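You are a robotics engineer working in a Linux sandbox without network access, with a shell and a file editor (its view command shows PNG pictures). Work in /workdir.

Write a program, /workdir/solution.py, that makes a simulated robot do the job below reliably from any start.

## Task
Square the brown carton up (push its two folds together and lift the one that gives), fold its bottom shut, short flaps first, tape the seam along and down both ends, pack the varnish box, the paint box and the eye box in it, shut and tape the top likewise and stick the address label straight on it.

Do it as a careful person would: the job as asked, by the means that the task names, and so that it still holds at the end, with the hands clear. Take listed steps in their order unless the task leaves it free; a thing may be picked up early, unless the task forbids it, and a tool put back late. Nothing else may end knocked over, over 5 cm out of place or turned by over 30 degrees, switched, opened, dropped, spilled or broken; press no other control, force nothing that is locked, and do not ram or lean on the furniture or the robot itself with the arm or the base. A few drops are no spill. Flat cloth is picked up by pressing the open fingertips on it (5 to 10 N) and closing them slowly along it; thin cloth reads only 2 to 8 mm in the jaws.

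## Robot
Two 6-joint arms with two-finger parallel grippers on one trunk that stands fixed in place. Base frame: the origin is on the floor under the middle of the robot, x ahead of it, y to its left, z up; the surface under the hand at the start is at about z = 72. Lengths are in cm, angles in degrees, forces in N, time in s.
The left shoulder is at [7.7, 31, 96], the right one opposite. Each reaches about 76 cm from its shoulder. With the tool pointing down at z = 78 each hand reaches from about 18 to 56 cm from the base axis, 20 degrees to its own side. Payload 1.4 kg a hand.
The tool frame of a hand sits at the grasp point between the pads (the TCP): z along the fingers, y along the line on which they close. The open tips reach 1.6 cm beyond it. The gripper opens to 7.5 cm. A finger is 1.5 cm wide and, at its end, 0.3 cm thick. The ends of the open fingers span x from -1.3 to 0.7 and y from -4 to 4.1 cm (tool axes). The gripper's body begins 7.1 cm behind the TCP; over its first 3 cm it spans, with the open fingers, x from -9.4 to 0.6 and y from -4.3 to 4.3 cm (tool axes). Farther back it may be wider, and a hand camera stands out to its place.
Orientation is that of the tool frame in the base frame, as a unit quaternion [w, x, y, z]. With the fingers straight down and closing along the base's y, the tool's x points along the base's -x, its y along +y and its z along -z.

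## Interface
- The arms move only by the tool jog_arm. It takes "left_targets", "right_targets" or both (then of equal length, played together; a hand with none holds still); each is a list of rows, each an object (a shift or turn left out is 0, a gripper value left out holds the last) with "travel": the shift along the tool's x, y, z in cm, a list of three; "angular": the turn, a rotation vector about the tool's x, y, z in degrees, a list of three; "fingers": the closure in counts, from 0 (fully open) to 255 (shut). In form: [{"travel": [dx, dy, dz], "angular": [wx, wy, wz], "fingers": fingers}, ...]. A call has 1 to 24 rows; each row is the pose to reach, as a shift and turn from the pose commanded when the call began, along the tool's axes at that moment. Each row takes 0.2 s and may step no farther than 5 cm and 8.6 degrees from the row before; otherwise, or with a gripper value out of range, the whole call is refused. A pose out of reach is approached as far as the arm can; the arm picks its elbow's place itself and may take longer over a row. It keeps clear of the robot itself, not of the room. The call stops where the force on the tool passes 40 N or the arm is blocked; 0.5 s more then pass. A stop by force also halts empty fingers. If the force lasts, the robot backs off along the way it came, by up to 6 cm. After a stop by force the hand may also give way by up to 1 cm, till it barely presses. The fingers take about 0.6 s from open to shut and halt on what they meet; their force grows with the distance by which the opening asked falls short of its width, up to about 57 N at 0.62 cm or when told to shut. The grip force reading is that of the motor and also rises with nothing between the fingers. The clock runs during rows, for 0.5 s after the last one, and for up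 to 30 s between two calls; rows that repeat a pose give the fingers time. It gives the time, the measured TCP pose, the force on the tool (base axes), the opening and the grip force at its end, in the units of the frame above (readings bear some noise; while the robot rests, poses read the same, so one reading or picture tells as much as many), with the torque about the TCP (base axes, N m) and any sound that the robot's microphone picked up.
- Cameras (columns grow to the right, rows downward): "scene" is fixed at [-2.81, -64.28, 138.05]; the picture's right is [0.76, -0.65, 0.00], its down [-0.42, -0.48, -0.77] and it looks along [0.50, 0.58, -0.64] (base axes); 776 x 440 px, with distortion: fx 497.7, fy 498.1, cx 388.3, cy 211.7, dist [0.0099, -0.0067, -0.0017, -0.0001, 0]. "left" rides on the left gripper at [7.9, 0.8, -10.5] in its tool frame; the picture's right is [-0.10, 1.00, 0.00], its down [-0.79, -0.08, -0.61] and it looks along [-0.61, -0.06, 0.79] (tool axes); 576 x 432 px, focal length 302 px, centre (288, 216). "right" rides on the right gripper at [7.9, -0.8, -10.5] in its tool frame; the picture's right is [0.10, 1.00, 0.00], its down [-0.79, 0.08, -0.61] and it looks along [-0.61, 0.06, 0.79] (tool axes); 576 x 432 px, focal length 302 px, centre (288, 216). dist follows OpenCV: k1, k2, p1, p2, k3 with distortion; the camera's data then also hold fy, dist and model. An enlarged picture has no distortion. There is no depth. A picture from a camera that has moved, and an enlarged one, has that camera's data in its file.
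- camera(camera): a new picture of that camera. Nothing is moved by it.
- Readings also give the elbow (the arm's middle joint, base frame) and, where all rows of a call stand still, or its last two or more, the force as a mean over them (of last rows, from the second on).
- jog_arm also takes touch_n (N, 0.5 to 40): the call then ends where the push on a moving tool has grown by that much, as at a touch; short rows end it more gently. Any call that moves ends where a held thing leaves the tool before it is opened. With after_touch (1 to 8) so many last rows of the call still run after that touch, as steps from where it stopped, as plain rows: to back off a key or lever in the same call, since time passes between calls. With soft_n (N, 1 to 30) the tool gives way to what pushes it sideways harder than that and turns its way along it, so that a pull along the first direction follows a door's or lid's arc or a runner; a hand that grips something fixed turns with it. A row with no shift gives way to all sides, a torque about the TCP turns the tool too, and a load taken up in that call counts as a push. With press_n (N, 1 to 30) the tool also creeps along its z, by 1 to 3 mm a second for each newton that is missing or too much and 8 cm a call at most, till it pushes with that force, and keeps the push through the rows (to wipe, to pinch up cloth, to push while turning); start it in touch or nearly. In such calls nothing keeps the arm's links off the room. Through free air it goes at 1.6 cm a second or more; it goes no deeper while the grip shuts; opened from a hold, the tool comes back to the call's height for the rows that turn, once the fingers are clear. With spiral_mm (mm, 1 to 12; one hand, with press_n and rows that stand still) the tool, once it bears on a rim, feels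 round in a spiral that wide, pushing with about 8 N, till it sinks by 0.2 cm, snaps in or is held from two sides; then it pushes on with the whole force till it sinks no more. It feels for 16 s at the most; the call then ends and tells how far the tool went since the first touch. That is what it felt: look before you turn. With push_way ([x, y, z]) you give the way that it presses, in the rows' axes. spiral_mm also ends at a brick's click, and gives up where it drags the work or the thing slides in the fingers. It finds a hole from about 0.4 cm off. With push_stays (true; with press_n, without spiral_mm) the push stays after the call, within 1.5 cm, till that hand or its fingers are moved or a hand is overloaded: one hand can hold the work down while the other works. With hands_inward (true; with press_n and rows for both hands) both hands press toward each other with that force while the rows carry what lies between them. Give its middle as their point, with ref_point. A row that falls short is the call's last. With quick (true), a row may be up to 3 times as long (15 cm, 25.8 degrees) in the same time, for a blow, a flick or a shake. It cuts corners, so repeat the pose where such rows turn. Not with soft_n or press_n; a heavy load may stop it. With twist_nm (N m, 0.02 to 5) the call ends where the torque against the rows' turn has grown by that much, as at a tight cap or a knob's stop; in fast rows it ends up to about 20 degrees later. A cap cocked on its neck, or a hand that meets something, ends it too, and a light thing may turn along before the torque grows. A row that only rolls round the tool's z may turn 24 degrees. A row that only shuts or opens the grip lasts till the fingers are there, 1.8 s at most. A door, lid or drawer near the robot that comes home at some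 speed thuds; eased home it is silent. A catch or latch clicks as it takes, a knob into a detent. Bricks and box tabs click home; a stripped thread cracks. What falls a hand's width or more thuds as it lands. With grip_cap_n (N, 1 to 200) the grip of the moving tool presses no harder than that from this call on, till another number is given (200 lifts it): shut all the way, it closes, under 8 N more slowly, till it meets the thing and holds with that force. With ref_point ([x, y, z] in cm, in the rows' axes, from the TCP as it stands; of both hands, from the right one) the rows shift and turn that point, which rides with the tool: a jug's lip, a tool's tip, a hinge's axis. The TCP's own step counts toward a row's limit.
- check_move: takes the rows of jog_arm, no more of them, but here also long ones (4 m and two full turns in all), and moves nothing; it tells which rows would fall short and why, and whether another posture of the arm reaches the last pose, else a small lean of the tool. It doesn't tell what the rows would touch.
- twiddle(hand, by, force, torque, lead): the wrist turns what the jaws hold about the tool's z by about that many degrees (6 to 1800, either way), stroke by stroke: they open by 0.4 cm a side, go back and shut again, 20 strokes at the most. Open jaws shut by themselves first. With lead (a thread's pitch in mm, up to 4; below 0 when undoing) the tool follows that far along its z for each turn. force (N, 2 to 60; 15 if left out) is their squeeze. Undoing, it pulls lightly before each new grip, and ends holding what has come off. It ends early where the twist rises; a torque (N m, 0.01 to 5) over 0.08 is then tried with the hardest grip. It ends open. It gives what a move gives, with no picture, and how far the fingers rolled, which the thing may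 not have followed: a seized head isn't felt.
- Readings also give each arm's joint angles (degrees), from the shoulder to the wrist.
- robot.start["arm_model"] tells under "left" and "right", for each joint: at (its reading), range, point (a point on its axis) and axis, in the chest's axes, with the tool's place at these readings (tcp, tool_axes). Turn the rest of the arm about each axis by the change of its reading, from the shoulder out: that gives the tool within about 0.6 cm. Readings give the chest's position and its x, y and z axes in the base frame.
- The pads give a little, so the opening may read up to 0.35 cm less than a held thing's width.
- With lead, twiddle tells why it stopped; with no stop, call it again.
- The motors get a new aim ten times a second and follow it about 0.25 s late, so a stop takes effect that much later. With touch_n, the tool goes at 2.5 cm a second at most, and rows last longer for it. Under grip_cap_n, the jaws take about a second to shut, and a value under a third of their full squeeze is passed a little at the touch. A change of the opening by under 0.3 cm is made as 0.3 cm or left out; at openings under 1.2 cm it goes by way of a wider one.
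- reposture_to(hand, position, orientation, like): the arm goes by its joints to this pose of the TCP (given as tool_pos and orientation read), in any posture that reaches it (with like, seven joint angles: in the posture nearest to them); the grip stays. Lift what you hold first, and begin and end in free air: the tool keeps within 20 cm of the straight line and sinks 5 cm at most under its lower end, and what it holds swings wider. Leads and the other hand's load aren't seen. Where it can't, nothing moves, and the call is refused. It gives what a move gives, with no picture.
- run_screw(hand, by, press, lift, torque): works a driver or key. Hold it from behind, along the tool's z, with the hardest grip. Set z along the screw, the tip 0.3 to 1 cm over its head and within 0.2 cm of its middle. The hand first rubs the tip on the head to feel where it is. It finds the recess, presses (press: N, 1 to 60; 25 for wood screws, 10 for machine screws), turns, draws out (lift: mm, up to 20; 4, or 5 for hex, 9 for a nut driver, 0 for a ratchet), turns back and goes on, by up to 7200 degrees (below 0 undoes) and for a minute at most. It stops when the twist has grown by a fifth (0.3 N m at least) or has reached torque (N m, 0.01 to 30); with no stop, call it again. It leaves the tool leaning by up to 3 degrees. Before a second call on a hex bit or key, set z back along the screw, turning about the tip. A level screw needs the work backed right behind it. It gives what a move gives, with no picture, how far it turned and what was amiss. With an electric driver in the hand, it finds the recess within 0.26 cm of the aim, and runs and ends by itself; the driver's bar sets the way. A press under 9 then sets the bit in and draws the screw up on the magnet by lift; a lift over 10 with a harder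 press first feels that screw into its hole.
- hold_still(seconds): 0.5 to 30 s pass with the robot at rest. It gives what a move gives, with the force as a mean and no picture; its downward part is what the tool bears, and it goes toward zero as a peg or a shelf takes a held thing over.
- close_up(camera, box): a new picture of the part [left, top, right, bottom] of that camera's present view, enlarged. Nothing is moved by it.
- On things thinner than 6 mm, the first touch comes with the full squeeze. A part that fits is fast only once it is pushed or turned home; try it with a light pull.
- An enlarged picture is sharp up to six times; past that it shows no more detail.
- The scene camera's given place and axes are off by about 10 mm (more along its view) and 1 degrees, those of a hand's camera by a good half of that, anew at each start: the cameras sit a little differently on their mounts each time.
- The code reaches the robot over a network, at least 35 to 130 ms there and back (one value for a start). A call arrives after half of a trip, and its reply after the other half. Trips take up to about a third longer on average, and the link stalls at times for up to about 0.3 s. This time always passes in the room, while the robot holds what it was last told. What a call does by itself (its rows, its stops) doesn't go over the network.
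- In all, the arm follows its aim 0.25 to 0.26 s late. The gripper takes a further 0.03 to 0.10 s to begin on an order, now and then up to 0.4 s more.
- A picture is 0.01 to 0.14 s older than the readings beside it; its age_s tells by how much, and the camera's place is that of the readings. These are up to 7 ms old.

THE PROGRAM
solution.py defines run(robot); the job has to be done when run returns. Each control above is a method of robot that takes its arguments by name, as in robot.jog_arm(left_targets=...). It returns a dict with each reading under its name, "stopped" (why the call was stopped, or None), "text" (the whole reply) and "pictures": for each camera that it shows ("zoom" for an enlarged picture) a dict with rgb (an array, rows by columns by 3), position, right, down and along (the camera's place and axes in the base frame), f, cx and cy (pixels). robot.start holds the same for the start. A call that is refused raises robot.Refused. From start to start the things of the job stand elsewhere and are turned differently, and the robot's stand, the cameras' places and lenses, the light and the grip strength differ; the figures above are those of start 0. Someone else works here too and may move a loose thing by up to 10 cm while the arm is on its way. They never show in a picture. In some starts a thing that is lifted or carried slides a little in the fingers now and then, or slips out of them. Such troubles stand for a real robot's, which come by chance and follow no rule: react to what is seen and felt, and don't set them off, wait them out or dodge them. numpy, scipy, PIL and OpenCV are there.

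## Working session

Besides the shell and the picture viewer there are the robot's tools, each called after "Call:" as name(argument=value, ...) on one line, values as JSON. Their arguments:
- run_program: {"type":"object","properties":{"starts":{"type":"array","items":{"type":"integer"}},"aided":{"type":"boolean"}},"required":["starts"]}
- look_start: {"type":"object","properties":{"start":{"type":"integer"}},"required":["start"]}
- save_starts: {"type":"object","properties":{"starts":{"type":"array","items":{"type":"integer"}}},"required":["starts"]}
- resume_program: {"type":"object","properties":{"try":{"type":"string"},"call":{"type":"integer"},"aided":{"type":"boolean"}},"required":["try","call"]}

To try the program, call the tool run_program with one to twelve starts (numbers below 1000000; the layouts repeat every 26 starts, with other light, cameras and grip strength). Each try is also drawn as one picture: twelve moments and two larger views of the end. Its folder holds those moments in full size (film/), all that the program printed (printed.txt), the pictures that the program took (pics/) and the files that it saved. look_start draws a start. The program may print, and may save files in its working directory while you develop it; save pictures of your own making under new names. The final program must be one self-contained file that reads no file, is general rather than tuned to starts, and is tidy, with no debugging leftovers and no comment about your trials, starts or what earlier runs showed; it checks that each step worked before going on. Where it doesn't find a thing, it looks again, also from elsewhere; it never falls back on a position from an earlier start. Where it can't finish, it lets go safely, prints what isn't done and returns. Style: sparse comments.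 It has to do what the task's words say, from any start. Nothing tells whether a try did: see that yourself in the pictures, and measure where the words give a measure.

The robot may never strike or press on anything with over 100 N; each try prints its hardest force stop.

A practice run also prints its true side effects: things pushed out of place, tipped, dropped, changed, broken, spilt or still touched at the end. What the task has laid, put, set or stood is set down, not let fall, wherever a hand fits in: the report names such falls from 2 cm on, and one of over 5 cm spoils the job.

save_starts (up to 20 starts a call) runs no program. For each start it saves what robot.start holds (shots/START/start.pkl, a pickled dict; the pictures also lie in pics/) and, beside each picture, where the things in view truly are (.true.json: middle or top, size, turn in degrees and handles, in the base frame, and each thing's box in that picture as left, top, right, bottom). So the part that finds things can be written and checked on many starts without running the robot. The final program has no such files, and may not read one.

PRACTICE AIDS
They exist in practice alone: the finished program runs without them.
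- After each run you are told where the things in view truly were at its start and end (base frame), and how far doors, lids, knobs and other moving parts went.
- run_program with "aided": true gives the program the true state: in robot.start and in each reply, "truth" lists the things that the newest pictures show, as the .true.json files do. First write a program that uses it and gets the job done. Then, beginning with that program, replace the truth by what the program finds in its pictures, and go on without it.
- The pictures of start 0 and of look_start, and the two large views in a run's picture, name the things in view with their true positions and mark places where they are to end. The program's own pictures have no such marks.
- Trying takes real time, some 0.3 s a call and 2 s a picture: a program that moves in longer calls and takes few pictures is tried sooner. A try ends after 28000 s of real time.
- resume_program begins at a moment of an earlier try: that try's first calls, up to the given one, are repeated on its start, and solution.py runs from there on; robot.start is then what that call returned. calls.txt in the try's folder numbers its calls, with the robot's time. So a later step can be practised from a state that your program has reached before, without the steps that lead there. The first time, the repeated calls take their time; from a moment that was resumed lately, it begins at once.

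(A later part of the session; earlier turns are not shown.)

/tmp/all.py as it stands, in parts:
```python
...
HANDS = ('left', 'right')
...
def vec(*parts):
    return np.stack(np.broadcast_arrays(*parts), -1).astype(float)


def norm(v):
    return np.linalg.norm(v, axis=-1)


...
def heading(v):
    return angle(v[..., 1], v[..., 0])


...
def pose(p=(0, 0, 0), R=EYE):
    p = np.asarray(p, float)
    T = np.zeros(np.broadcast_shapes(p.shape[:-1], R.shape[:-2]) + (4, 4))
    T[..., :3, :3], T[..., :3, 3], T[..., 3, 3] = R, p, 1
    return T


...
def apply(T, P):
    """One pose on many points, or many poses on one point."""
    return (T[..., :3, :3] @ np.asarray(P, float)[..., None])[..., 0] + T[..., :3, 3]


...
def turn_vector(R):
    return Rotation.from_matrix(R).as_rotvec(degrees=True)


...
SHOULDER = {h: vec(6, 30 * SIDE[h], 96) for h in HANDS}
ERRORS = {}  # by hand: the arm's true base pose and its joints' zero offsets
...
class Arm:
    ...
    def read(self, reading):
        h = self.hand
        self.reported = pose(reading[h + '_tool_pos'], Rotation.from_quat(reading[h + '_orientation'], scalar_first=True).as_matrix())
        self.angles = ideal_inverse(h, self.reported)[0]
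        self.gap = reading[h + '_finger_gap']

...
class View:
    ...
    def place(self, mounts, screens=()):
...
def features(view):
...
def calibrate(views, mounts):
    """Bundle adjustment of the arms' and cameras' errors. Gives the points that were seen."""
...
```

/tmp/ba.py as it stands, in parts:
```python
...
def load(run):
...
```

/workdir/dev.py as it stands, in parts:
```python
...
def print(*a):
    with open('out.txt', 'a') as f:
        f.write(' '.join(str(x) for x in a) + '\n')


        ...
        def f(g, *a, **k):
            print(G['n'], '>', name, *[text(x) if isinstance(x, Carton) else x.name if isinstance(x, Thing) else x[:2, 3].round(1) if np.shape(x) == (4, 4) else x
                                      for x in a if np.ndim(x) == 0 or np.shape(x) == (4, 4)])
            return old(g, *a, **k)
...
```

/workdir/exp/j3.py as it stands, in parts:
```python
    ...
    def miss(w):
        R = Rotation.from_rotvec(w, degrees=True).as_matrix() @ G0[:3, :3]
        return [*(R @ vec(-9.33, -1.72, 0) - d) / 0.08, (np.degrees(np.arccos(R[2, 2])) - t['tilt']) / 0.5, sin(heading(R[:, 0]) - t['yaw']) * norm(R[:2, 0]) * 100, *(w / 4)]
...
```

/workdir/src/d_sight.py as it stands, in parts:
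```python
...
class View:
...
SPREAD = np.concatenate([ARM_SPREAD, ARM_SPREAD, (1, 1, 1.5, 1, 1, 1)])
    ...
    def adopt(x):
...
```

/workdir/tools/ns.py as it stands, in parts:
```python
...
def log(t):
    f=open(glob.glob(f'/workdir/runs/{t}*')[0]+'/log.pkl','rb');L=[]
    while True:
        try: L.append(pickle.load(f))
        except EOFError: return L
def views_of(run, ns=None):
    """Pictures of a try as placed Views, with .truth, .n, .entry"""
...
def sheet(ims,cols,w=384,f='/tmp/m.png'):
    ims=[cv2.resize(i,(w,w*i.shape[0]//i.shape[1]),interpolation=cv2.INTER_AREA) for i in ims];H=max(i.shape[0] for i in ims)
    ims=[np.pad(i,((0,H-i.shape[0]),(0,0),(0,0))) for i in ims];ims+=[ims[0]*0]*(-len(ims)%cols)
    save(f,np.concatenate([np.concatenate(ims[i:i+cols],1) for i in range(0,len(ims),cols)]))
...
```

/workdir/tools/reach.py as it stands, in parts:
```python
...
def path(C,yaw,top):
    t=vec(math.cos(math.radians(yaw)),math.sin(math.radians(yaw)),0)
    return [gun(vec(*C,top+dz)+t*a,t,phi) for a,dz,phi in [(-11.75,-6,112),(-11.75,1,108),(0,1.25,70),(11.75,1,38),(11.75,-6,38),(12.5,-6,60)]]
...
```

```bash
cd /workdir && cat src/d_sight.py | sed -n 60,152p; grep -n "def levelling" -A22 src/e_fit.py; grep -n "def table_edges" -A26 src/e_fit.py; cat tools/ns.py; cat tools/sim.py
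```

```text
            if (depth > 1).any():
                cv2.fillConvexPoly(mask, cv2.convexHull(px[depth > 1].round().astype(np.int32)), 1)
        return mask

    def sample(self, image, P):
        """The image's values at these points, and which of them are in view."""
        px, depth = self.project(P)
        size = vec(*self.free.shape[::-1]) - 1
        u, v = np.moveaxis(np.clip(px, 0, size).round().astype(int), -1, 0)
        return image[v, u], self.free[v, u] & (depth > 1) & (depth < self.screen[v, u]) & ((px >= 0) & (px <= size)).all(-1)


# ------------------------------------------------------------- calibration

ARM_SPREAD = np.repeat([1, 2.5, 1.5, 1, 0.5, 0.5], 3)
SPREAD = np.concatenate([ARM_SPREAD, ARM_SPREAD, (1, 1, 1.5, 1, 1, 1)])


def features(view):
    keep = cv2.erode(view.free.astype(np.uint8), np.ones((9, 9), np.uint8))
    points, looks = cv2.SIFT_create(1500, contrastThreshold=0.02, enable_precise_upscale=True).detectAndCompute(cv2.cvtColor(view.rgb, cv2.COLOR_RGB2GRAY), keep)
    if len(points) < 2:
        return np.tile(Z, (2, 1)), np.zeros((2, 128), np.float32)
    xy = (np.array([p.pt for p in points]) - view.centre) / view.f
    return unit(vec(*xy.T, 1)), np.sqrt(looks / looks.sum(1, keepdims=True))


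def matches(A, B, first, second, slack, ratio):
    """Features of two pictures that look alike and fit the cameras' poses A and B."""
    t, a, b = unit(A[:3, 3] - B[:3, 3]), first[0] @ A[:3, :3].T, second[0] @ B[:3, :3].T
    possible = (np.abs(unit(np.cross(t, a)) @ b.T) < slack) & (b @ t > (a @ t)[:, None] - slack)
    D = np.where(possible, 2 - 2 * first[1] @ second[1].T, 4)
    i, j, (best, next_best) = np.arange(len(D)), D.argmin(1), np.partition(D, 1, 1)[:, :2].T
    i = i[(D.argmin(0)[j] == i) & (best < ratio ** 2 * next_best) & (best < 0.3)]
    if slack > 0.05 and len(i) >= 10:
        rays = first[0][i], second[0][j[i]]
        agree = cv2.findEssentialMat(*(r[:, :2] / r[:, 2:] for r in rays), EYE, cv2.RANSAC, 0.999, 1 / 300)[1]
        i = i[:0] if agree is None else i[agree[:, 0] > 0]
    i = i[:len(i) * (len(i) >= 10)]
    return i, j[i]


def triangulate(C, rays, track, weights):
    """The points that the rays of each track meet in, and the rays' misses in pixels."""
    way, eye = np.einsum('nij,nj->ni', C[:, :3, :3], rays), C[:, :3, 3]
    across, near = EYE - way[:, :, None] * way[:, None], np.ones(len(way))
    total = coo_matrix((weights, (track, np.arange(len(way))))).tocsr()
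    for _ in range(2):
        A = (total @ (across.reshape(-1, 9) * near[:, None])).reshape(-1, 3, 3) + 1e-10 * EYE
        points = np.linalg.solve(A, (total @ (np.einsum('nij,nj->ni', across, eye) * near[:, None]))[..., None])[..., 0]
        d = np.einsum('nji,nj->ni', C[:, :3, :3], points[track] - eye)
        near = 1 / np.maximum((d * d).sum(1), 100)
    return points, (d[:, :2] / np.maximum(d[:, 2:], 5) - rays[:, :2] / rays[:, 2:]) * 300


def calibrate(views, mounts):
    """Bundle adjustment of the arms' and cameras' errors. Gives the points that were seen."""
    found = [features(v) for v in views]
    first = np.cumsum([0] + [len(rays) for rays, _ in found])
    owner, rays = np.repeat(np.arange(len(views)), np.diff(first)), np.concatenate([rays for rays, _ in found])
    reported = np.array([v.reported for v in views])

    def adopt(x):
        mounts['scene'] = None, motion(x[-6:])
        C = reported @ mounts['scene'][1]
        for h, y in zip(HANDS, x[:-6].reshape(2, -1)):
            ERRORS[h] = pose(SHOULDER[h]) @ motion(y[6:12]) @ pose(-SHOULDER[h]), y[:6]
            mounts[h] = mounts[h][0], motion(y[12:])
            own = [v.camera == h for v in views]
            C[own] = forward(h, np.array([v.q for v in views if v.camera == h])) @ mounts[h][0] @ mounts[h][1]
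        return C

    x = 0 * SPREAD
    for slack, ratio, scales in ((0.25, 0.8, (30, 20, 12, 8, 5, 3, 2)), (0.012, 0.7, (3, 2, 1.5, 1)), (0.006, 0.7, (1.5, 1, 1))):
        C = adopt(x)
        links = np.concatenate([np.array(matches(C[i], C[j], found[i], found[j], slack, ratio)) + first[[i, j], None]
                                for i in range(len(views)) for j in range(i) if norm(C[i, :3, 3] - C[j, :3, 3]) > 3], 1)
        label = connected_components(coo_matrix((np.ones(links.shape[1]), tuple(links)), (first[-1],) * 2), directed=False)[1]
        length, distinct = np.bincount(label), np.bincount(np.unique(label * 100 + owner) // 100)
        keep = ((length == distinct) & (length >= 2 + (slack < 0.05)))[label]
        if keep.sum() < 200:
            raise Halt('the cameras see too little to calibrate the arms')
        track, weights = np.unique(label[keep], return_inverse=True)[1], np.ones(keep.sum())
        for scale in scales:
            solve = lambda x: triangulate(adopt(x)[owner[keep]], rays[keep], track, weights ** (slack < 0.05))
            for _ in range(3):
                weights = (1 + (norm(solve(x)[1]) / scale) ** 2) ** -(1.0 + (scale < 2))
            points, miss = solve(x)
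            w = np.repeat(np.sqrt(weights), 2) / scale
            J = np.stack([(solve(x + d)[1] - miss).ravel() * w * 1000 for d in np.eye(len(x)) / 1000], 1)
            x = x - np.linalg.solve(J.T @ J + np.diag(SPREAD ** -2.0), J.T @ (miss.ravel() * w) + x / SPREAD ** 2)
    adopt(x)
    return points[np.bincount(track, weights) > 2.5]
264:def levelling(places):
265-    """The motion that brings the plane through the things' feet to the table's height."""
266-    middle = places.mean(0)
267-    A = np.concatenate([vec(1, *(places - middle)[:, :2].T), np.diag([0, 12, 12])])
268-    rise, by_x, by_y = np.linalg.lstsq(A, np.r_[places[:, 2] - TABLE, 0, 0, 0], rcond=None)[0]
269-    return pose(middle) @ motion(vec(0, 0, -rise, *np.degrees([-by_y, by_x, 0]))) @ pose(-middle)
270-
271-
272-# Each wall's upper crease: its place from the middle of the tube, the way inward, and half its length.
273-HINGES = dict(near=(-7.7, 0, 5.1, 0, 10.5), far=(7.7, 0, 5.1, 180, 10.5), left=(0, 10.7, 4.7, -90, 7.5), right=(0, -10.7, 4.7, 90, 7.5))
274-FLAP = 7.5
275-MOST_FOLDED = dict(near=60, far=60, left=100, right=100)  # as they rest without tape
276-LANE = np.concatenate([vec(0, -10.9, np.arange(-4, -0.9)), vec(0, np.arange(-9.5, 10), 0.2), vec(0, 10.9, np.arange(-1, -4.1, -1))])
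277-TAPED = 0.2
278-
279-
280-@dataclass(frozen=True)
281-class Carton:
282-    """The opened carton. It stands on its lower flaps, or lies with its upper flaps toward the robot. Flap angles count from open."""
283-    x: float
284-    y: float
285-    yaw: float
286-    skew: float = 0.0
250:def table_edges(views):
251-    """The x of the table's front edge and the y of its left one, by their wooden trim."""
252-    xs, ys = np.arange(10, 62, 0.5), np.arange(-60, 56, 0.5)
253-    points = vec(*np.meshgrid(xs, ys, indexing='ij'), TABLE)
254-    wood, seen = np.zeros((2, len(xs), len(ys)))
255-    for v in views:
256-        tone, ok = v.sample(tones(v.rgb) - v.grey, points)
257-        wood, seen = wood + ok * np.clip((tone[..., 0] - tone[..., 1]) / 0.6, 0, 1), seen + ok
258-    wood = wood / np.maximum(seen, 1)
259-    front = (wood[:-3] - wood[3:])[:66, ys < 25].mean(1).argmax()
260-    left = (wood[:, 3:] - wood[:, :-3])[front + 6:front + 40, ys[3:] > 20].mean(0).argmax()
261-    return xs[front] - 0.5, 21 + left / 2
262-
263-
264-def levelling(places):
265-    """The motion that brings the plane through the things' feet to the table's height."""
266-    middle = places.mean(0)
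267-    A = np.concatenate([vec(1, *(places - middle)[:, :2].T), np.diag([0, 12, 12])])
268-    rise, by_x, by_y = np.linalg.lstsq(A, np.r_[places[:, 2] - TABLE, 0, 0, 0], rcond=None)[0]
269-    return pose(middle) @ motion(vec(0, 0, -rise, *np.degrees([-by_y, by_x, 0]))) @ pose(-middle)
270-
271-
272-# Each wall's upper crease: its place from the middle of the tube, the way inward, and half its length.
273-HINGES = dict(near=(-7.7, 0, 5.1, 0, 10.5), far=(7.7, 0, 5.1, 180, 10.5), left=(0, 10.7, 4.7, -90, 7.5), right=(0, -10.7, 4.7, 90, 7.5))
274-FLAP = 7.5
275-MOST_FOLDED = dict(near=60, far=60, left=100, right=100)  # as they rest without tape
276-LANE = np.concatenate([vec(0, -10.9, np.arange(-4, -0.9)), vec(0, np.arange(-9.5, 10), 0.2), vec(0, 10.9, np.arange(-1, -4.1, -1))])
"""from ns import *: the final code's names, for offline use."""
import glob,json,pickle,sys,os,time,types
exec(compile(''.join(open(f).read() for f in sorted(glob.glob('/workdir/src/*.py'))),'/tmp/all.py','exec'))
open('/tmp/all.py','w').write(''.join(open(f).read() for f in sorted(glob.glob('/workdir/src/*.py'))))
np.set_printoptions(precision=2,suppress=True,linewidth=170)
ERRORS.update({h:(pose(),np.zeros(6)) for h in HANDS})
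def log(t):
    f=open(glob.glob(f'/workdir/runs/{t}*')[0]+'/log.pkl','rb');L=[]
    while True:
        try: L.append(pickle.load(f))
        except EOFError: return L
def views_of(run, ns=None):
    """Pictures of a try as placed Views, with .truth, .n, .entry"""
    d=glob.glob(f'/workdir/runs/{run}*')[0];V=[]
    fs=sorted((f for f in glob.glob(d+'/pics/*.png') if '/000_' not in f),key=lambda f:int(f.split('/')[-1].split('_')[0]))
    L=[e for e in log(run) if e['pics']]
    for f,e in zip(fs[len(fs)-len(L):],L):
        if ns and e['n'] not in ns: continue
        cam,p=next(iter(e['pics'].items()))
        v=View(e['cam'],{**p,'rgb':cv2.imread(f)[:,:,::-1]},{h:types.SimpleNamespace(**e['arms'][h]) for h in HANDS})
        v.truth,v.n,v.entry,v.file=e['r'].get('truth'),e['n'],e,f
        if 'greys' in e['plain']:
            ERRORS.update(e['errors']);v.place(e['plain']['mounts']);v.grey=e['plain']['greys'][v.camera]
        V.append(v)
    return V
def save(f,im): cv2.imwrite(f,np.ascontiguousarray(im[:,:,::-1]))
def sheet(ims,cols,w=384,f='/tmp/m.png'):
    ims=[cv2.resize(i,(w,w*i.shape[0]//i.shape[1]),interpolation=cv2.INTER_AREA) for i in ims];H=max(i.shape[0] for i in ims)
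    ims=[np.pad(i,((0,H-i.shape[0]),(0,0),(0,0))) for i in ims];ims+=[ims[0]*0]*(-len(ims)%cols)
    save(f,np.concatenate([np.concatenate(ims[i:i+cols],1) for i in range(0,len(ims),cols)]))
def cal(s):
    V,mounts,E,P=pickle.load(open(f'/workdir/cache/cal{s}.pkl','rb'));ERRORS.update(E)
    return V,mounts,P,{t['name']:t for v in V for t in v.truth or []}
def outline(v,parts,im=None,col=(0,255,0),k=1):
    im=cv2.resize(v.rgb,None,fx=k,fy=k,interpolation=cv2.INTER_CUBIC) if im is None else im
    for faces,_ in parts:
        px,d=v.project(faces[0])
        if (d>1).all(): cv2.polylines(im,list((((px+.5)*k-.5)*16).round().astype(np.int32)),True,col,1,cv2.LINE_AA,4)
    return im
def crop(v,im,P,k=1,m=15):
    px=v.project(P.reshape(-1,3))[0];c=(px.min(0)+px.max(0))/2;r=max(np.ptp(px,axis=0))/2+m
    return cv2.warpAffine(im,np.array([[1,0,-(c[0]-r)*k],[0,1,-(c[1]-r)*k]]).round(),(int(2*r*k),)*2)
def truth_frames(T):
    o={}
    c=T['brown carton inside'];o['flat carton']=flat(*c['top'][:2],c['yaw']+90)@pose(vec(4.5,0,0))
    for n,k,d in(('leaflet','leaflet',90),('label feeder','address label',90),('tape gun','red tape gun',0),*[(b,b,0) for b in('varnish box','paint box','eye box')]):
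        if k in T: o[n]=flat(*T[k]['centre'][:2],T[k]['yaw']+d)@pose(vec(2.6*(n=='label feeder'),0,0))
    return o
def survey_views(run):
    """The survey's views, placed with the try's final calibration, and the first logged state after it."""
    e=next(e for e in log(run) if 'edge' in e['plain'] and e['stage']);ERRORS.update(e['errors'])
    V=[v for v in views_of(run,range(e['n']+1))][:23];ERRORS.update(e['errors'])
    for v in V: v.place(e['plain']['mounts']);v.grey=e['plain']['greys'][v.camera]
    return V,e
def true_gun(v,G0):
    from scipy.optimize import least_squares
    t=next((t for t in v.truth if t['name']=='red tape gun'),None);gauge=v.entry['G']['gauge']
    if t is None: return None
    G0=inv(gauge)@G0;d=np.array(t['handles'][0])-t['centre']
    def miss(w):
        R=Rotation.from_rotvec(w,degrees=True).as_matrix()@G0[:3,:3]
        return [*(R@vec(-9.33,-1.72,0)-d)/0.08,(np.degrees(np.arccos(R[2,2]))-t['tilt'])/0.5,sin(heading(R[:,0])-t['yaw'])*norm(R[:2,0])*100,*(w/4)]
    return gauge@pose(t['centre'],Rotation.from_rotvec(least_squares(miss,np.zeros(3)).x,degrees=True).as_matrix()@G0[:3,:3])@pose(-2.9*Z)
"""from sim import *: g = state(RUN, n) gives a Job restored at a logged call, whose hands go exactly to their aims. g.trace lists (call, rows by hand)."""
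import os;os.environ['OMP_NUM_THREADS']=os.environ['OPENBLAS_NUM_THREADS']='1'
import sys;sys.path.insert(0,'/workdir/tools')
from ns import *
class Sim(Job):
    def call(self,name,**a):
        for arm in self.arms.values(): arm.angles=arm.q
        return dict(stopped=None,text='')
    def follow(self,paths,gaps=None,**k):
        import traceback
        qs={h:np.array([self.arms[h].q]+[inverse(h,T)[0] for T,_ in p]) for h,p in paths.items()}
        self.trace.append(([f.name for f in traceback.extract_stack()][1:-1],qs,self.carton,{h:(a.q,a.gap,a.load) for h,a in self.arms.items()}))
        for h,x in (gaps or {}).items(): self.arms[h].gap=max(x,self.arms[h].held.width if self.arms[h].held else 0)
        return super().follow(paths,gaps,**k)
def state(run,n):
    st=[e for e in log(run) if e['n']<=n][-1]
    g=Sim(types.SimpleNamespace(start=pickle.load(open('/workdir/shots/0/start.pkl','rb')),Refused=Exception));g.trace=[]
    ERRORS.update(st['errors']);vars(g).update(st['plain'])
    for h,a in st['arms'].items(): vars(g.arms[h]).update(a,held=g.things.get(a['held']))
    for k,at in st['things'].items(): g.things[k].at=at;vars(g.things[k]).update(st['extra'][k])
    g.carton=st['carton'] and Carton(**st['carton']);g.overhead=vec(*json.load(open(glob.glob(glob.glob(f'/workdir/runs/{run}*')[0]+'/pics/000_scene.json')[0]))['position'])
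    return g
G=dict(mem={});sys.modules['ns'].G=G
```

View /workdir/runs/088_start118/film.png

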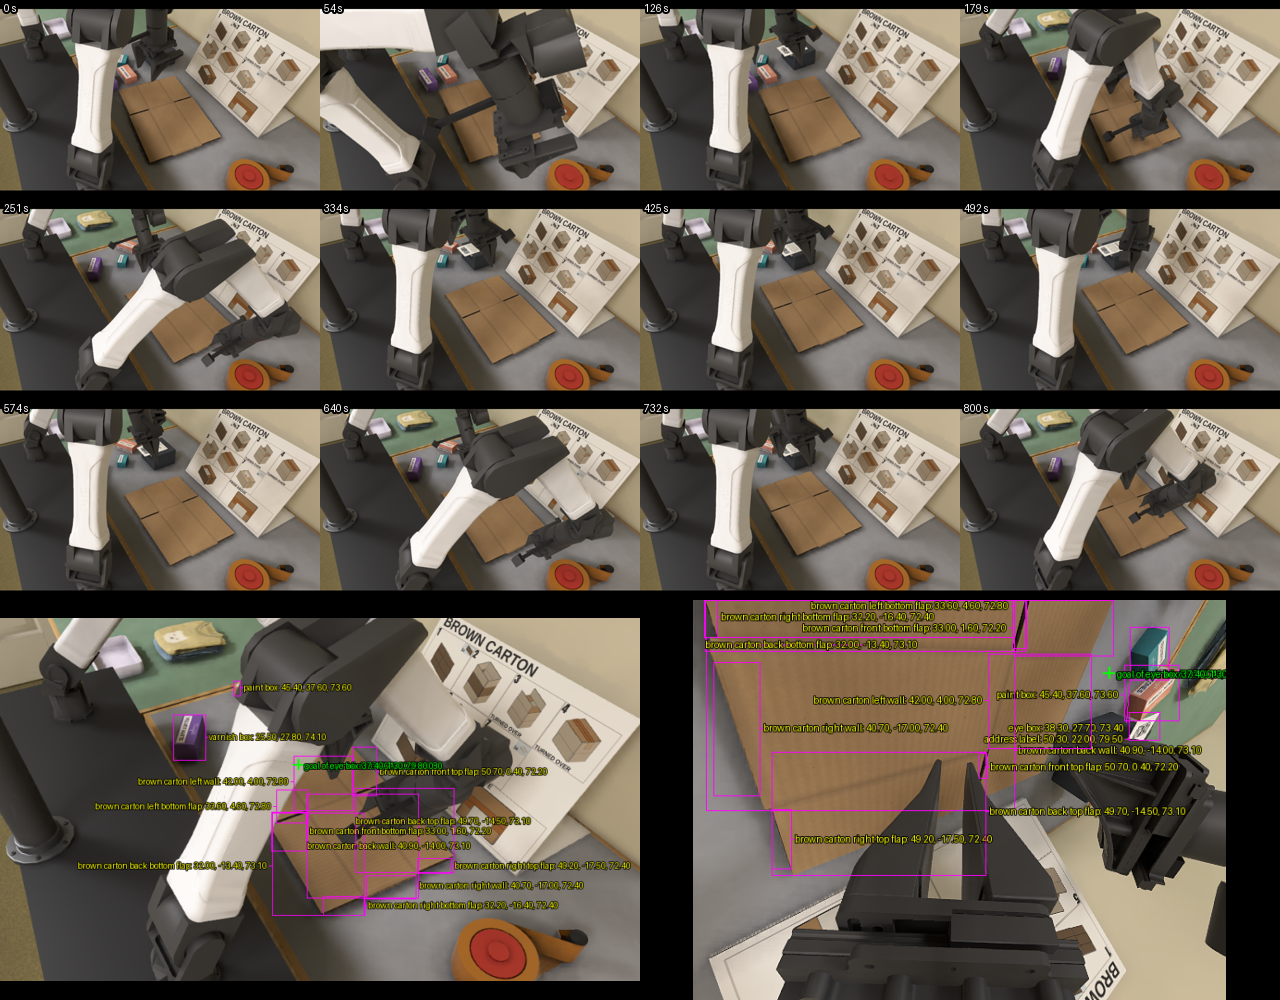

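```bash
cd /workdir && cat > /tmp/a1.py <<'E'
import sys;sys.path.insert(0,'/workdir/tools')
from sim import *
last=None
for e in log('088_start118'):
    T=e['things']['flat carton']
    if T is not None and (last is None or np.abs(T-last).max()>0.05):
        print(e['n'],T[:2,3],round(heading(T[:3,0]),1),end=' | ');last=T
    if e['n']>290:break
print()
for s in (104,108,109,110,112,113,114,118,119,123,125,126):
    e=next(e for e in log(f'088_start{s}') if e['stage']=='square')
    g=e['G']['gauge'];print(s,'gauge',(apply(g,vec(45,-10,72))-vec(45,-10,72)),round(heading(g[:3,0]),1),*[ (h[0],apply(b,SHOULDER[h])-SHOULDER[h],turn_vector(b[:3,:3]),z) for h,(b,z) in e['errors'].items()])
E
python3 /tmp/a1.py | sed 's/array//g'
```

```text
52 [39.66 -7.94] -7.2 | 59 [39.2  -8.16] -7.0 | 97 [ 41.95 -10.26] 0.0 | 110 [42.   -9.68] 0.8 | 123 [41.92 -9.61] 0.9 | 147 [43.09 -8.86] -1.1 | 160 [41.8  -9.92] -0.1 | 186 [ 41.72 -10.02] 0.1 | 199 [41.57 -9.82] -0.5 | 212 [41.36 -9.82] -0.4 | 233 [42.58 -8.34] -2.6 | 264 [42.23 -9.09] 0.3 | 269 [43.29 -8.53] 0.4 | 
104 gauge [0.02 0.75 0.  ] 0.6 ('l', ([-0.94,  0.62,  0.48]), ([ 0.21, -0.27,  0.15]), ([-0.15,  0.59, -0.13, -1.27,  0.04, -1.7 ])) ('r', ([-0.01,  0.6 ,  0.27]), ([-0.53, -0.23, -0.18]), ([-0.18,  0.64, -0.48, -0.06, -2.91, -4.02]))
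108 gauge [0.71 0.64 0.  ] 0.6 ('l', ([0.15, 0.42, 0.26]), ([ 0.3 , -0.91,  0.35]), ([-0.35,  0.95,  0.18, -0.23, -1.14, -2.6 ])) ('r', ([-1.38,  0.22,  0.03]), ([-0.15, -0.5 , -0.08]), ([-0.08,  0.57, -0.66, -4.31, -1.48,  0.87]))
109 gauge [-0.03  0.04  0.  ] 0.3 ('l', ([ 0.19,  0.17, -0.37]), ([ 0.11, -1.47, -0.27]), ([0.27, 0.58, 0.58, 0.88, 1.8 , 1.63])) ('r', ([-0.63, -0.04, -0.38]), ([-0.29, -0.86, -0.02]), ([-0.02,  0.5 , -0.32, -0.6 , -0.14,  2.8 ]))
110 gauge [-0.71  0.25  0.  ] 0.5 ('l', ([-0.28,  0.23, -0.02]), ([ 0.31, -0.95,  0.15]), ([-0.15,  0.8 ,  0.45,  1.42, -0.28,  3.01])) ('r', ([ 0.42, -0.18, -0.54]), ([-0.35, -0.99,  0.23]), ([ 0.23,  0.71, -0.17,  2.66, -0.85, -0.93]))
112 gauge [-0.53 -0.41  0.  ] 0.4 ('l', ([-0.34, -0.23, -0.44]), ([ 0.24, -0.86, -0.2 ]), ([ 0.2 ,  0.61, -0.74,  1.7 ,  0.56,  0.75])) ('r', ([ 0.06, -0.77, -0.76]), ([-0.27, -0.73,  0.03]), ([ 0.03,  0.25, -0.39,  1.99, -1.6 , -3.02]))
113 gauge [-1.25  0.2   0.  ] 0.0 ('l', ([-0.46,  0.23,  0.23]), ([ 0.53, -0.02, -0.01]), ([ 0.01,  0.81, -0.43,  2.08, -0.45,  0.55])) ('r', ([-0.24,  0.21, -0.28]), ([-0.1 , -1.13, -0.01]), ([-0.01,  1.51, -0.01,  2.22, -0.04, -1.06]))
114 gauge [ 0.48 -0.43  0.  ] 0.1 ('l', ([0.18, 0.3 , 0.39]), ([ 0.25, -0.63,  0.2 ]), ([-0.2 ,  0.86,  0.11, -0.93, -2.28,  1.45])) ('r', ([-0.38, -0.17,  0.36]), ([-0.18, -0.6 ,  0.21]), ([ 0.21,  1.  , -0.08, -1.34,  2.39,  2.54]))
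118 gauge [1.11 0.15 0.  ] 0.6 ('l', ([-0.04,  0.31,  0.54]), ([ 0.22, -0.56,  0.17]), ([-0.17,  0.45,  0.59, -1.86, -0.36,  1.4 ])) ('r', ([-0.4 ,  0.17,  0.28]), ([-0.82, -0.38,  0.08]), ([ 0.09,  0.6 , -0.51, -2.93, -0.71, -4.38]))
119 gauge [-0.46 -0.44  0.  ] 0.5 ('l', ([ 0.55, -0.47,  0.18]), ([ 0.32, -0.52,  0.03]), ([-0.03,  0.98, -0.15,  3.46, -0.78, -0.07])) ('r', ([-0.12, -0.45, -0.47]), ([-0.01, -0.26,  0.2 ]), ([ 0.2 ,  0.08, -0.28,  1.35,  0.11, -3.2 ]))
123 gauge [-0.68  0.19  0.  ] 0.5 ('l', ([-0.35,  0.11, -0.02]), ([ 0.21, -0.35,  0.04]), ([-0.04,  0.11,  0.48,  0.75,  0.04, -0.59])) ('r', ([ 0.94,  0.84, -0.69]), ([-0.27, -0.73,  0.13]), ([ 0.13,  0.44, -0.28,  4.71,  1.76, -4.49]))
125 gauge [-0.49 -0.11  0.  ] -0.0 ('l', ([-1.04,  0.12,  0.53]), ([ 0.2 , -0.61, -0.38]), ([ 0.38,  1.07,  0.05, -1.83,  0.82, -2.28])) ('r', ([-0.32, -0.32, -0.14]), ([-0.32, -0.22, -0.12]), ([-0.12,  0.76, -0.81,  1.51, -0.88,  3.29]))
126 gauge [-14.61  -1.37   0.  ] -1.3 ('l', ([-12.09,  -0.71,   2.5 ]), ([ 0.15,  2.37, -0.39]), ([ 0.41,  0.86,  0.65, -0.11, -2.09, -2.88])) ('r', ([-12.91,  -0.67,   2.36]), ([-0.16,  3.31, -0.41]), ([-0.41,  0.62, -0.46,  1.73,  0.58, -2.57]))
```

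```bash
cd /workdir && cat > /tmp/cal.py <<'E'
import os;os.environ['OMP_NUM_THREADS']=os.environ['OPENBLAS_NUM_THREADS']='1'
import sys;sys.path.insert(0,'/workdir/tools')
import ns
from ns import *
def raw_views(run):
    ERRORS.update({h:(pose(),np.zeros(6)) for h in HANDS})
    V=views_of(run,range(53))[:23]
    own={c:[v for v in V if v.camera==c] for c in (*HANDS,'scene')}
    mounts=dict({h:(own[h][0].mount,pose()) for h in HANDS},scene=(None,pose()))
    return [v.place(mounts) for v in V],mounts
if __name__=='__main__':
  for run in sys.argv[1:]:
    V,mounts=raw_views(run)
    old=ns.matches;cnt={}
    def m(A,B,f,s,slack,ratio):
        r=old(A,B,f,s,slack,ratio)
        if A[2,3]>125 and norm(A[:3,3]-V[-1].reported[:3,3])<30 and len(f[0])==nsc and len(r[0]): cnt.setdefault(slack,[]).append(len(r[0]))
        return r
    nsc=len(features(V[-1])[0]);ns.matches=m
    t=time.time();calibrate(V,mounts);ns.matches=old
    print(run,nsc,cnt,'scene',mounts['scene'][1][:3,3],turn_vector(mounts['scene'][1][:3,:3]),[apply(b,SHOULDER[h])-SHOULDER[h] for h,(b,z) in ERRORS.items()],round(time.time()-t))
    sheet([V[-1].rgb,V[-1].rgb*V[-1].free[...,None]],2,600)
E
python3 /tmp/cal.py 088_start125 088_start104 088_start126
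```

```text
088_start125 318 {0.25: [25, 35, 26, 22, 23, 18, 38, 26, 27, 37, 17, 51, 49, 30, 19, 12, 14, 19, 32], 0.012: [32, 40, 27, 27, 32, 24, 39, 29, 31, 36, 19, 54, 55, 40, 21, 10, 27, 26, 38], 0.006: [29, 40, 27, 28, 32, 17, 36, 33, 29, 36, 19, 56, 59, 34, 22, 28, 24, 37]} scene [ 0.34 -0.17  0.45] [ 0.51  0.48 -0.05] [array([-0.84,  0.17,  0.27]), array([-0.13, -0.28, -0.3 ])] 6
088_start104 698 {0.25: [48, 52, 20, 59, 43, 15, 37, 41, 41, 18, 55, 29, 14, 10, 15, 39], 0.012: [62, 65, 23, 62, 53, 25, 53, 20, 57, 56, 26, 59, 35, 12, 10, 10, 16, 23, 47], 0.006: [68, 65, 25, 64, 48, 20, 52, 22, 50, 60, 27, 62, 34, 14, 11, 17, 22, 48]} scene [ 0.56  0.05 -1.13] [0.4  0.58 0.46] [array([-0.87,  0.66, -0.31]), array([ 0.06,  0.64, -0.42])] 5
088_start126 599 {0.25: [50, 78, 15, 32, 24, 13, 53, 53, 44, 52, 29, 41, 49, 77, 24, 20, 26, 26, 29, 30, 31], 0.012: [65, 105, 28, 49, 38, 17, 71, 70, 53, 61, 39, 56, 78, 94, 36, 28, 31, 33, 45, 50, 47, 14], 0.006: [69, 98, 27, 52, 45, 16, 76, 75, 63, 63, 30, 56, 74, 99, 36, 27, 33, 35, 46, 51, 40, 16]} scene [2.35 1.02 0.59] [-2.8   5.68 -2.84] [array([-9.87, -0.53,  1.94]), array([-10.68,  -0.49,   2.25])] 10
```

View /tmp/m.png

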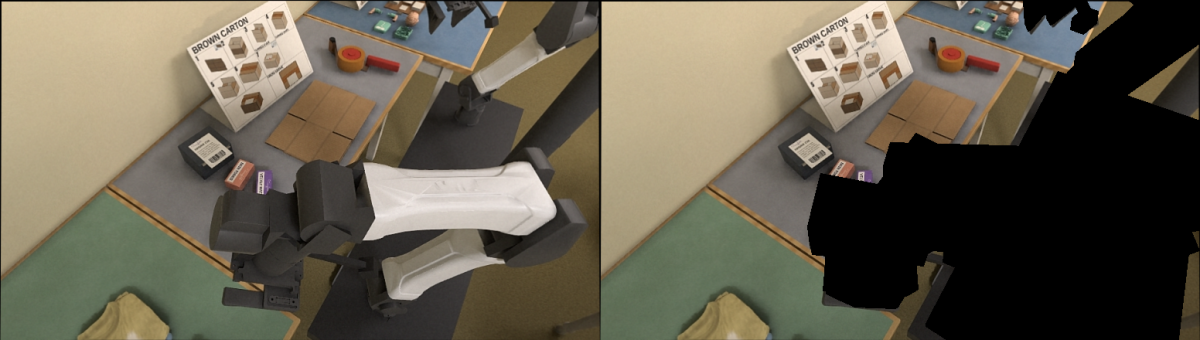

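```bash
cd /workdir && sed -n 1,60p src/d_sight.py; for s in 126 125 104; do python3 -c "
import json;d=json.load(open('runs/088_start$s/pics/000_scene.json'));print({k:v for k,v in d.items()})" | cut -c1-600; done; python3 - <<'E'
import json,glob,collections
c=collections.Counter()
for f in glob.glob('/workdir/runs/*/pics/000_*.json')+glob.glob('/workdir/shots/*/pics/000_*.json'):
    if 'true' in f: continue
    d=json.load(open(f));c[(f.split('_')[-1],d.get('model'),len(d.get('dist') or []),round(d['f'],-1))]+=1
for k,v in sorted(c.items(),key=str):print(k,v)
E
```

```text
# ------------------------------------------------------------------- sight

def corners(low, high):
    return vec(*grid(*zip(low, high)))


def arm_hulls(hand, q, gap):
    """Point sets whose hulls cover the gripper, and those that cover the rest of the arm."""
    T, at, ways = chain(hand, q)
    finger = np.concatenate([corners((-1.5, -0.25, 1), (0.9, 0.55, 1.85)), corners((-5, -0.25, -5), (0.9, 2.9, -4)), corners((-9.5, -0.25, -7), (0.9, 2, -6))])
    gripper = [(finger + Y * gap / 2) * (1, s, 1) for s in (-1, 1)] + [corners((-10, -5.5, -10), (1.6, 5.5, -6.3))]
    rods = [(apply(T, a), apply(T, b), r) for a, b, r in BODY_RODS[3:]] + link_rods(hand, at, ways) + [(at[0] - 6 * Z, at[2], 5.0)]
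    return [apply(T, P) for P in gripper], [rod_hull(*rod) for rod in rods]


def rod_hull(a, b, radius):
    T, half, _ = rod_block(a, b, 0)
    return apply(inv(T), corners(-half - radius, half + radius))


class View:
    """A picture without distortion, the pose of its camera, where the robot hides the room, and from what depth on big things do."""

    def __init__(self, camera, picture, arms):
        self.camera, self.f, self.centre = camera, picture['f'], vec(picture['cx'], picture['cy']) - 0.5
        self.rgb = np.ascontiguousarray(picture['rgb'], np.uint8)
        if picture.get('dist') is not None:
            lens = lambda fy: np.array([[self.f, 0, self.centre[0]], [0, fy, self.centre[1]], [0, 0, 1]])
            self.rgb = cv2.undistort(self.rgb, lens(picture['fy']), np.asarray(picture['dist'], float), None, lens(self.f))
        self.reported = pose(picture['position'], Rotation.from_matrix(np.transpose([picture[k] for k in ('right', 'down', 'along')])).as_matrix())
        self.arms = {h: (arm.angles, arm.gap, arm.load) for h, arm in arms.items()}
        if camera in HANDS:
            self.mount = inv(arms[camera].reported) @ self.reported

    def place(self, mounts, screens=()):
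        given, error = mounts[self.camera]
        self.pose = self.reported @ error
        if self.camera in HANDS:
            self.q = ideal_inverse(self.camera, self.reported @ inv(given))[0]
            self.pose = forward(self.camera, self.q) @ given @ error
        hulls = [corners((-27, -42, 86), (13, 42, 90.5))]
        for h, (q, gap, load) in self.arms.items():
            gripper, rest = arm_hulls(h, q, gap)
            hulls += gripper + rest * (h != self.camera) + [rod_hull(*apply(forward(h, q), [a, b]), r) for a, b, r in load]
        self.free, self.screen = self.cover(hulls) == 0, np.full(self.rgb.shape[:2], np.inf, np.float32)
        for P in screens:
            self.screen = np.where(self.cover([P]), np.minimum(self.screen, self.project(P.mean(0))[1] + 6), self.screen)
        return self

    def project(self, P):
        d = (P - self.pose[:3, 3]) @ self.pose[:3, :3]
        return d[..., :2] / np.maximum(d[..., 2:], 0.5) * self.f + self.centre, d[..., 2]

    def cover(self, hulls):
        mask = np.zeros(self.rgb.shape[:2], np.uint8)
        for P in hulls:
            px, depth = self.project(np.concatenate([P, ((P + P[:, None]) / 2).reshape(-1, 3)]))
            if (depth > 1).any():
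{'position': [11.19, 54.36, 157.31], 'right': [-0.8495, -0.5275, 0.0], 'down': [-0.4297, 0.6919, -0.5802], 'along': [0.3061, -0.4929, -0.8145], 'f': 425.2, 'cx': 388.3, 'cy': 211.7, 'fy': 425.5, 'dist': [0.0099, -0.0067, -0.0017, -0.0001, 0], 'model': 'radial', 'age_s': 0.121}
{'position': [-10.12, -93.74, 152.13], 'right': [0.8623, -0.5064, 0.0], 'down': [-0.3028, -0.5157, -0.8015], 'along': [0.4058, 0.6911, -0.5981], 'f': 609.2, 'cx': 388.3, 'cy': 211.7, 'fy': 609.6, 'dist': [0.0099, -0.0067, -0.0017, -0.0001, 0], 'model': 'radial', 'age_s': 0.094}
{'position': [11.66, -96.48, 166.26], 'right': [0.9156, -0.402, 0.0], 'down': [-0.2901, -0.6607, -0.6923], 'along': [0.2783, 0.6339, -0.7216], 'f': 609.2, 'cx': 388.3, 'cy': 211.7, 'fy': 609.6, 'dist': [0.0099, -0.0067, -0.0017, -0.0001, 0], 'model': 'radial', 'age_s': 0.037}
('left.json', None, 0, 300.0) 94
('right.json', None, 0, 300.0) 94
('scene.json', 'radial', 5, 400.0) 3
('scene.json', 'radial', 5, 410.0) 1
('scene.json', 'radial', 5, 430.0) 2
('scene.json', 'radial', 5, 440.0) 1
('scene.json', 'radial', 5, 490.0) 4
('scene.json', 'radial', 5, 500.0) 1
('scene.json', 'radial', 5, 520.0) 2
('scene.json', 'radial', 5, 540.0) 4
('scene.json', 'radial', 5, 550.0) 1
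('scene.json', 'radial', 5, 560.0) 9
('scene.json', 'radial', 5, 570.0) 10
('scene.json', 'radial', 5, 580.0) 6
('scene.json', 'radial', 5, 590.0) 9
('scene.json', 'radial', 5, 600.0) 16
('scene.json', 'radial', 5, 610.0) 25
```

```bash
cd /workdir && cat > /tmp/cal2.py <<'E'
import sys;sys.path.insert(0,'/tmp')
from cal import *
src=open('/workdir/src/d_sight.py').read()
f=src[src.index('def calibrate'):].replace("    adopt(x)\n    return","    adopt(x)\n    return").replace("            x = x - np.linalg.solve","            sc=owner[keep]==len(views)-1;print(slack,scale,keep.sum(),sc.sum(),'med',np.median(norm(miss[sc])).round(2),np.median(norm(miss[~sc])).round(2),x[-6:],x[6:9],x[24:27])\n            x = x - np.linalg.solve")
exec(f,vars(ns))
V,mounts=raw_views(sys.argv[1]);print(V[-1].reported[:3,3],V[-1].f)
ns.calibrate(V,mounts)
E
python3 /tmp/cal2.py 088_start126
```

```text
[ 11.19  54.36 157.31] 425.2
0.25 30 3682 201 med 5.65 6.84 [0. 0. 0. 0. 0. 0.] [0. 0. 0.] [0. 0. 0.]
0.25 20 3682 201 med 0.93 1.87 [-0.22 -0.09 -0.01  0.25  0.31  0.06] [-0.38 -0.25 -0.13] [-0.12  0.13  0.  ]
0.25 12 3682 201 med 0.7 1.15 [-0.04 -0.1   0.16  0.28  0.25 -0.03] [-0.22 -0.22 -0.03] [-0.    0.4   0.03]
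0.25 8 3682 201 med 0.53 0.89 [-0.01 -0.08  0.32  0.29  0.27 -0.11] [-0.24 -0.28  0.09] [0.04 0.55 0.06]
0.25 5 3682 201 med 0.46 0.8 [-0.01 -0.08  0.44  0.29  0.3  -0.16] [-0.26 -0.16  0.16] [0.04 0.5  0.1 ]
0.25 3 3682 201 med 0.44 0.74 [-0.01 -0.09  0.51  0.29  0.32 -0.18] [-0.27  0.06  0.14] [0.01 0.33 0.15]
0.25 2 3682 201 med 0.43 0.72 [-0.03 -0.13  0.55  0.27  0.35 -0.21] [-0.31  0.12  0.11] [-0.04  0.32  0.16]
0.012 3 2672 139 med 0.34 0.86 [-0.07 -0.16  0.56  0.26  0.38 -0.25] [-0.38  0.13  0.1 ] [-0.09  0.32  0.14]
0.012 2 2672 139 med 0.36 0.77 [-0.01 -0.23  0.39  0.17  0.36 -0.24] [-0.3   0.18  0.09] [-0.07  0.35 -0.07]
0.012 1.5 2672 139 med 0.33 0.63 [-0.   -0.25  0.53  0.17  0.33 -0.26] [-0.32  0.22  0.12] [-0.09  0.43 -0.02]
0.012 1 2672 139 med 0.31 0.56 [-0.01 -0.21  0.56  0.21  0.33 -0.23] [-0.31  0.23  0.2 ] [-0.08  0.36 -0.01]
0.006 1.5 2406 126 med 0.34 0.58 [-0.02 -0.19  0.53  0.23  0.35 -0.23] [-0.31  0.24  0.24] [-0.08  0.29 -0.05]
0.006 1 2406 126 med 0.31 0.51 [-0.02 -0.18  0.53  0.23  0.36 -0.22] [-0.3   0.26  0.32] [-0.08  0.26 -0.13]
0.006 1 2406 126 med 1.36 0.54 [ 2.15  1.17  1.19 -2.93  5.94 -3.09] [-10.24  -0.82   0.66] [-11.03  -0.8    0.79]
```

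```bash
cd /workdir && cat > /tmp/cal2.py <<'E'
import sys;sys.path.insert(0,'/tmp')
from cal import *
src=open('/workdir/src/d_sight.py').read()
f=src[src.index('def calibrate'):].replace("            x = x - np.linalg.solve","            n=norm(J);print(slack,scale,'rows',np.percentile(n,[50,99,99.9,100]).round(1),np.sort(n)[-4:].round(0),'res',np.abs(miss.ravel()*w)[np.argsort(n)[-4:]],np.abs(miss.ravel()*w).max().round(1),np.abs(x/SPREAD).max().round(1))\n            x = x - np.linalg.solve")
exec(f,vars(ns))
V,mounts=raw_views(sys.argv[1])
ns.calibrate(V,mounts)
E
python3 /tmp/cal2.py 088_start126
```

```text
0.25 30 rows [ 0.2  0.6  1.  41.1] [ 5.  6. 24. 41.] res [0.63 0.78 0.49 0.86] 1.0 0.0
0.25 20 rows [ 0.3  1.   1.4 24. ] [ 2.  2.  4. 24.] res [0.74 0.51 1.   1.  ] 1.0 0.8
0.25 12 rows [ 0.6  1.6  2.3 21.6] [ 2.  2. 11. 22.] res [0.03 0.03 0.99 1.  ] 1.0 1.0
0.25 8 rows [0.8 2.4 3.4 8.9] [3. 4. 8. 9.] res [0.05 0.02 0.99 1.  ] 1.0 1.1
0.25 5 rows [1.2 3.9 5.3 5.8] [5. 6. 6. 6.] res [0.04 0.05 0.08 0.07] 1.0 1.1
0.25 3 rows [1.9 6.4 8.8 9.5] [ 9.  9.  9. 10.] res [0.08 0.13 0.07 0.14] 1.0 1.1
0.25 2 rows [ 2.7  9.4 13.  14.2] [14. 14. 14. 14.] res [0.1  0.14 0.12 0.21] 1.0 1.2
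0.012 3 rows [2.5 7.2 9.  9.6] [ 9.  9.  9. 10.] res [0.05 0.09 0.06 0.05] 1.7 1.2
0.012 2 rows [ 3.7 10.6 13.6 16.3] [14. 15. 16. 16.] res [0.03 0.25 0.47 0.47] 1.3 1.2
0.012 1.5 rows [ 4.  12.8 18.1 22.9] [19. 20. 20. 23.] res [0.03 0.29 0.02 0.34] 0.6 1.2
0.012 1 rows [ 4.8 17.9 26.7 33.9] [28. 28. 29. 34.] res [0.08 0.08 0.23 0.37] 1.0 1.2
0.006 1.5 rows [ 4.2 12.9 17.5 19. ] [18. 18. 18. 19.] res [0.03 0.02 0.03 0.07] 0.6 1.2
0.006 1 rows [ 5.3 18.  26.1 99.4] [27. 27. 28. 99.] res [  0.04   0.04   0.14 433.2 ] 433.2 1.2
0.006 1 rows [ 4.6 16.5 22.  98.5] [23. 23. 26. 98.] res [0.   0.14 0.4  1.1 ] 1.1 7.6
```

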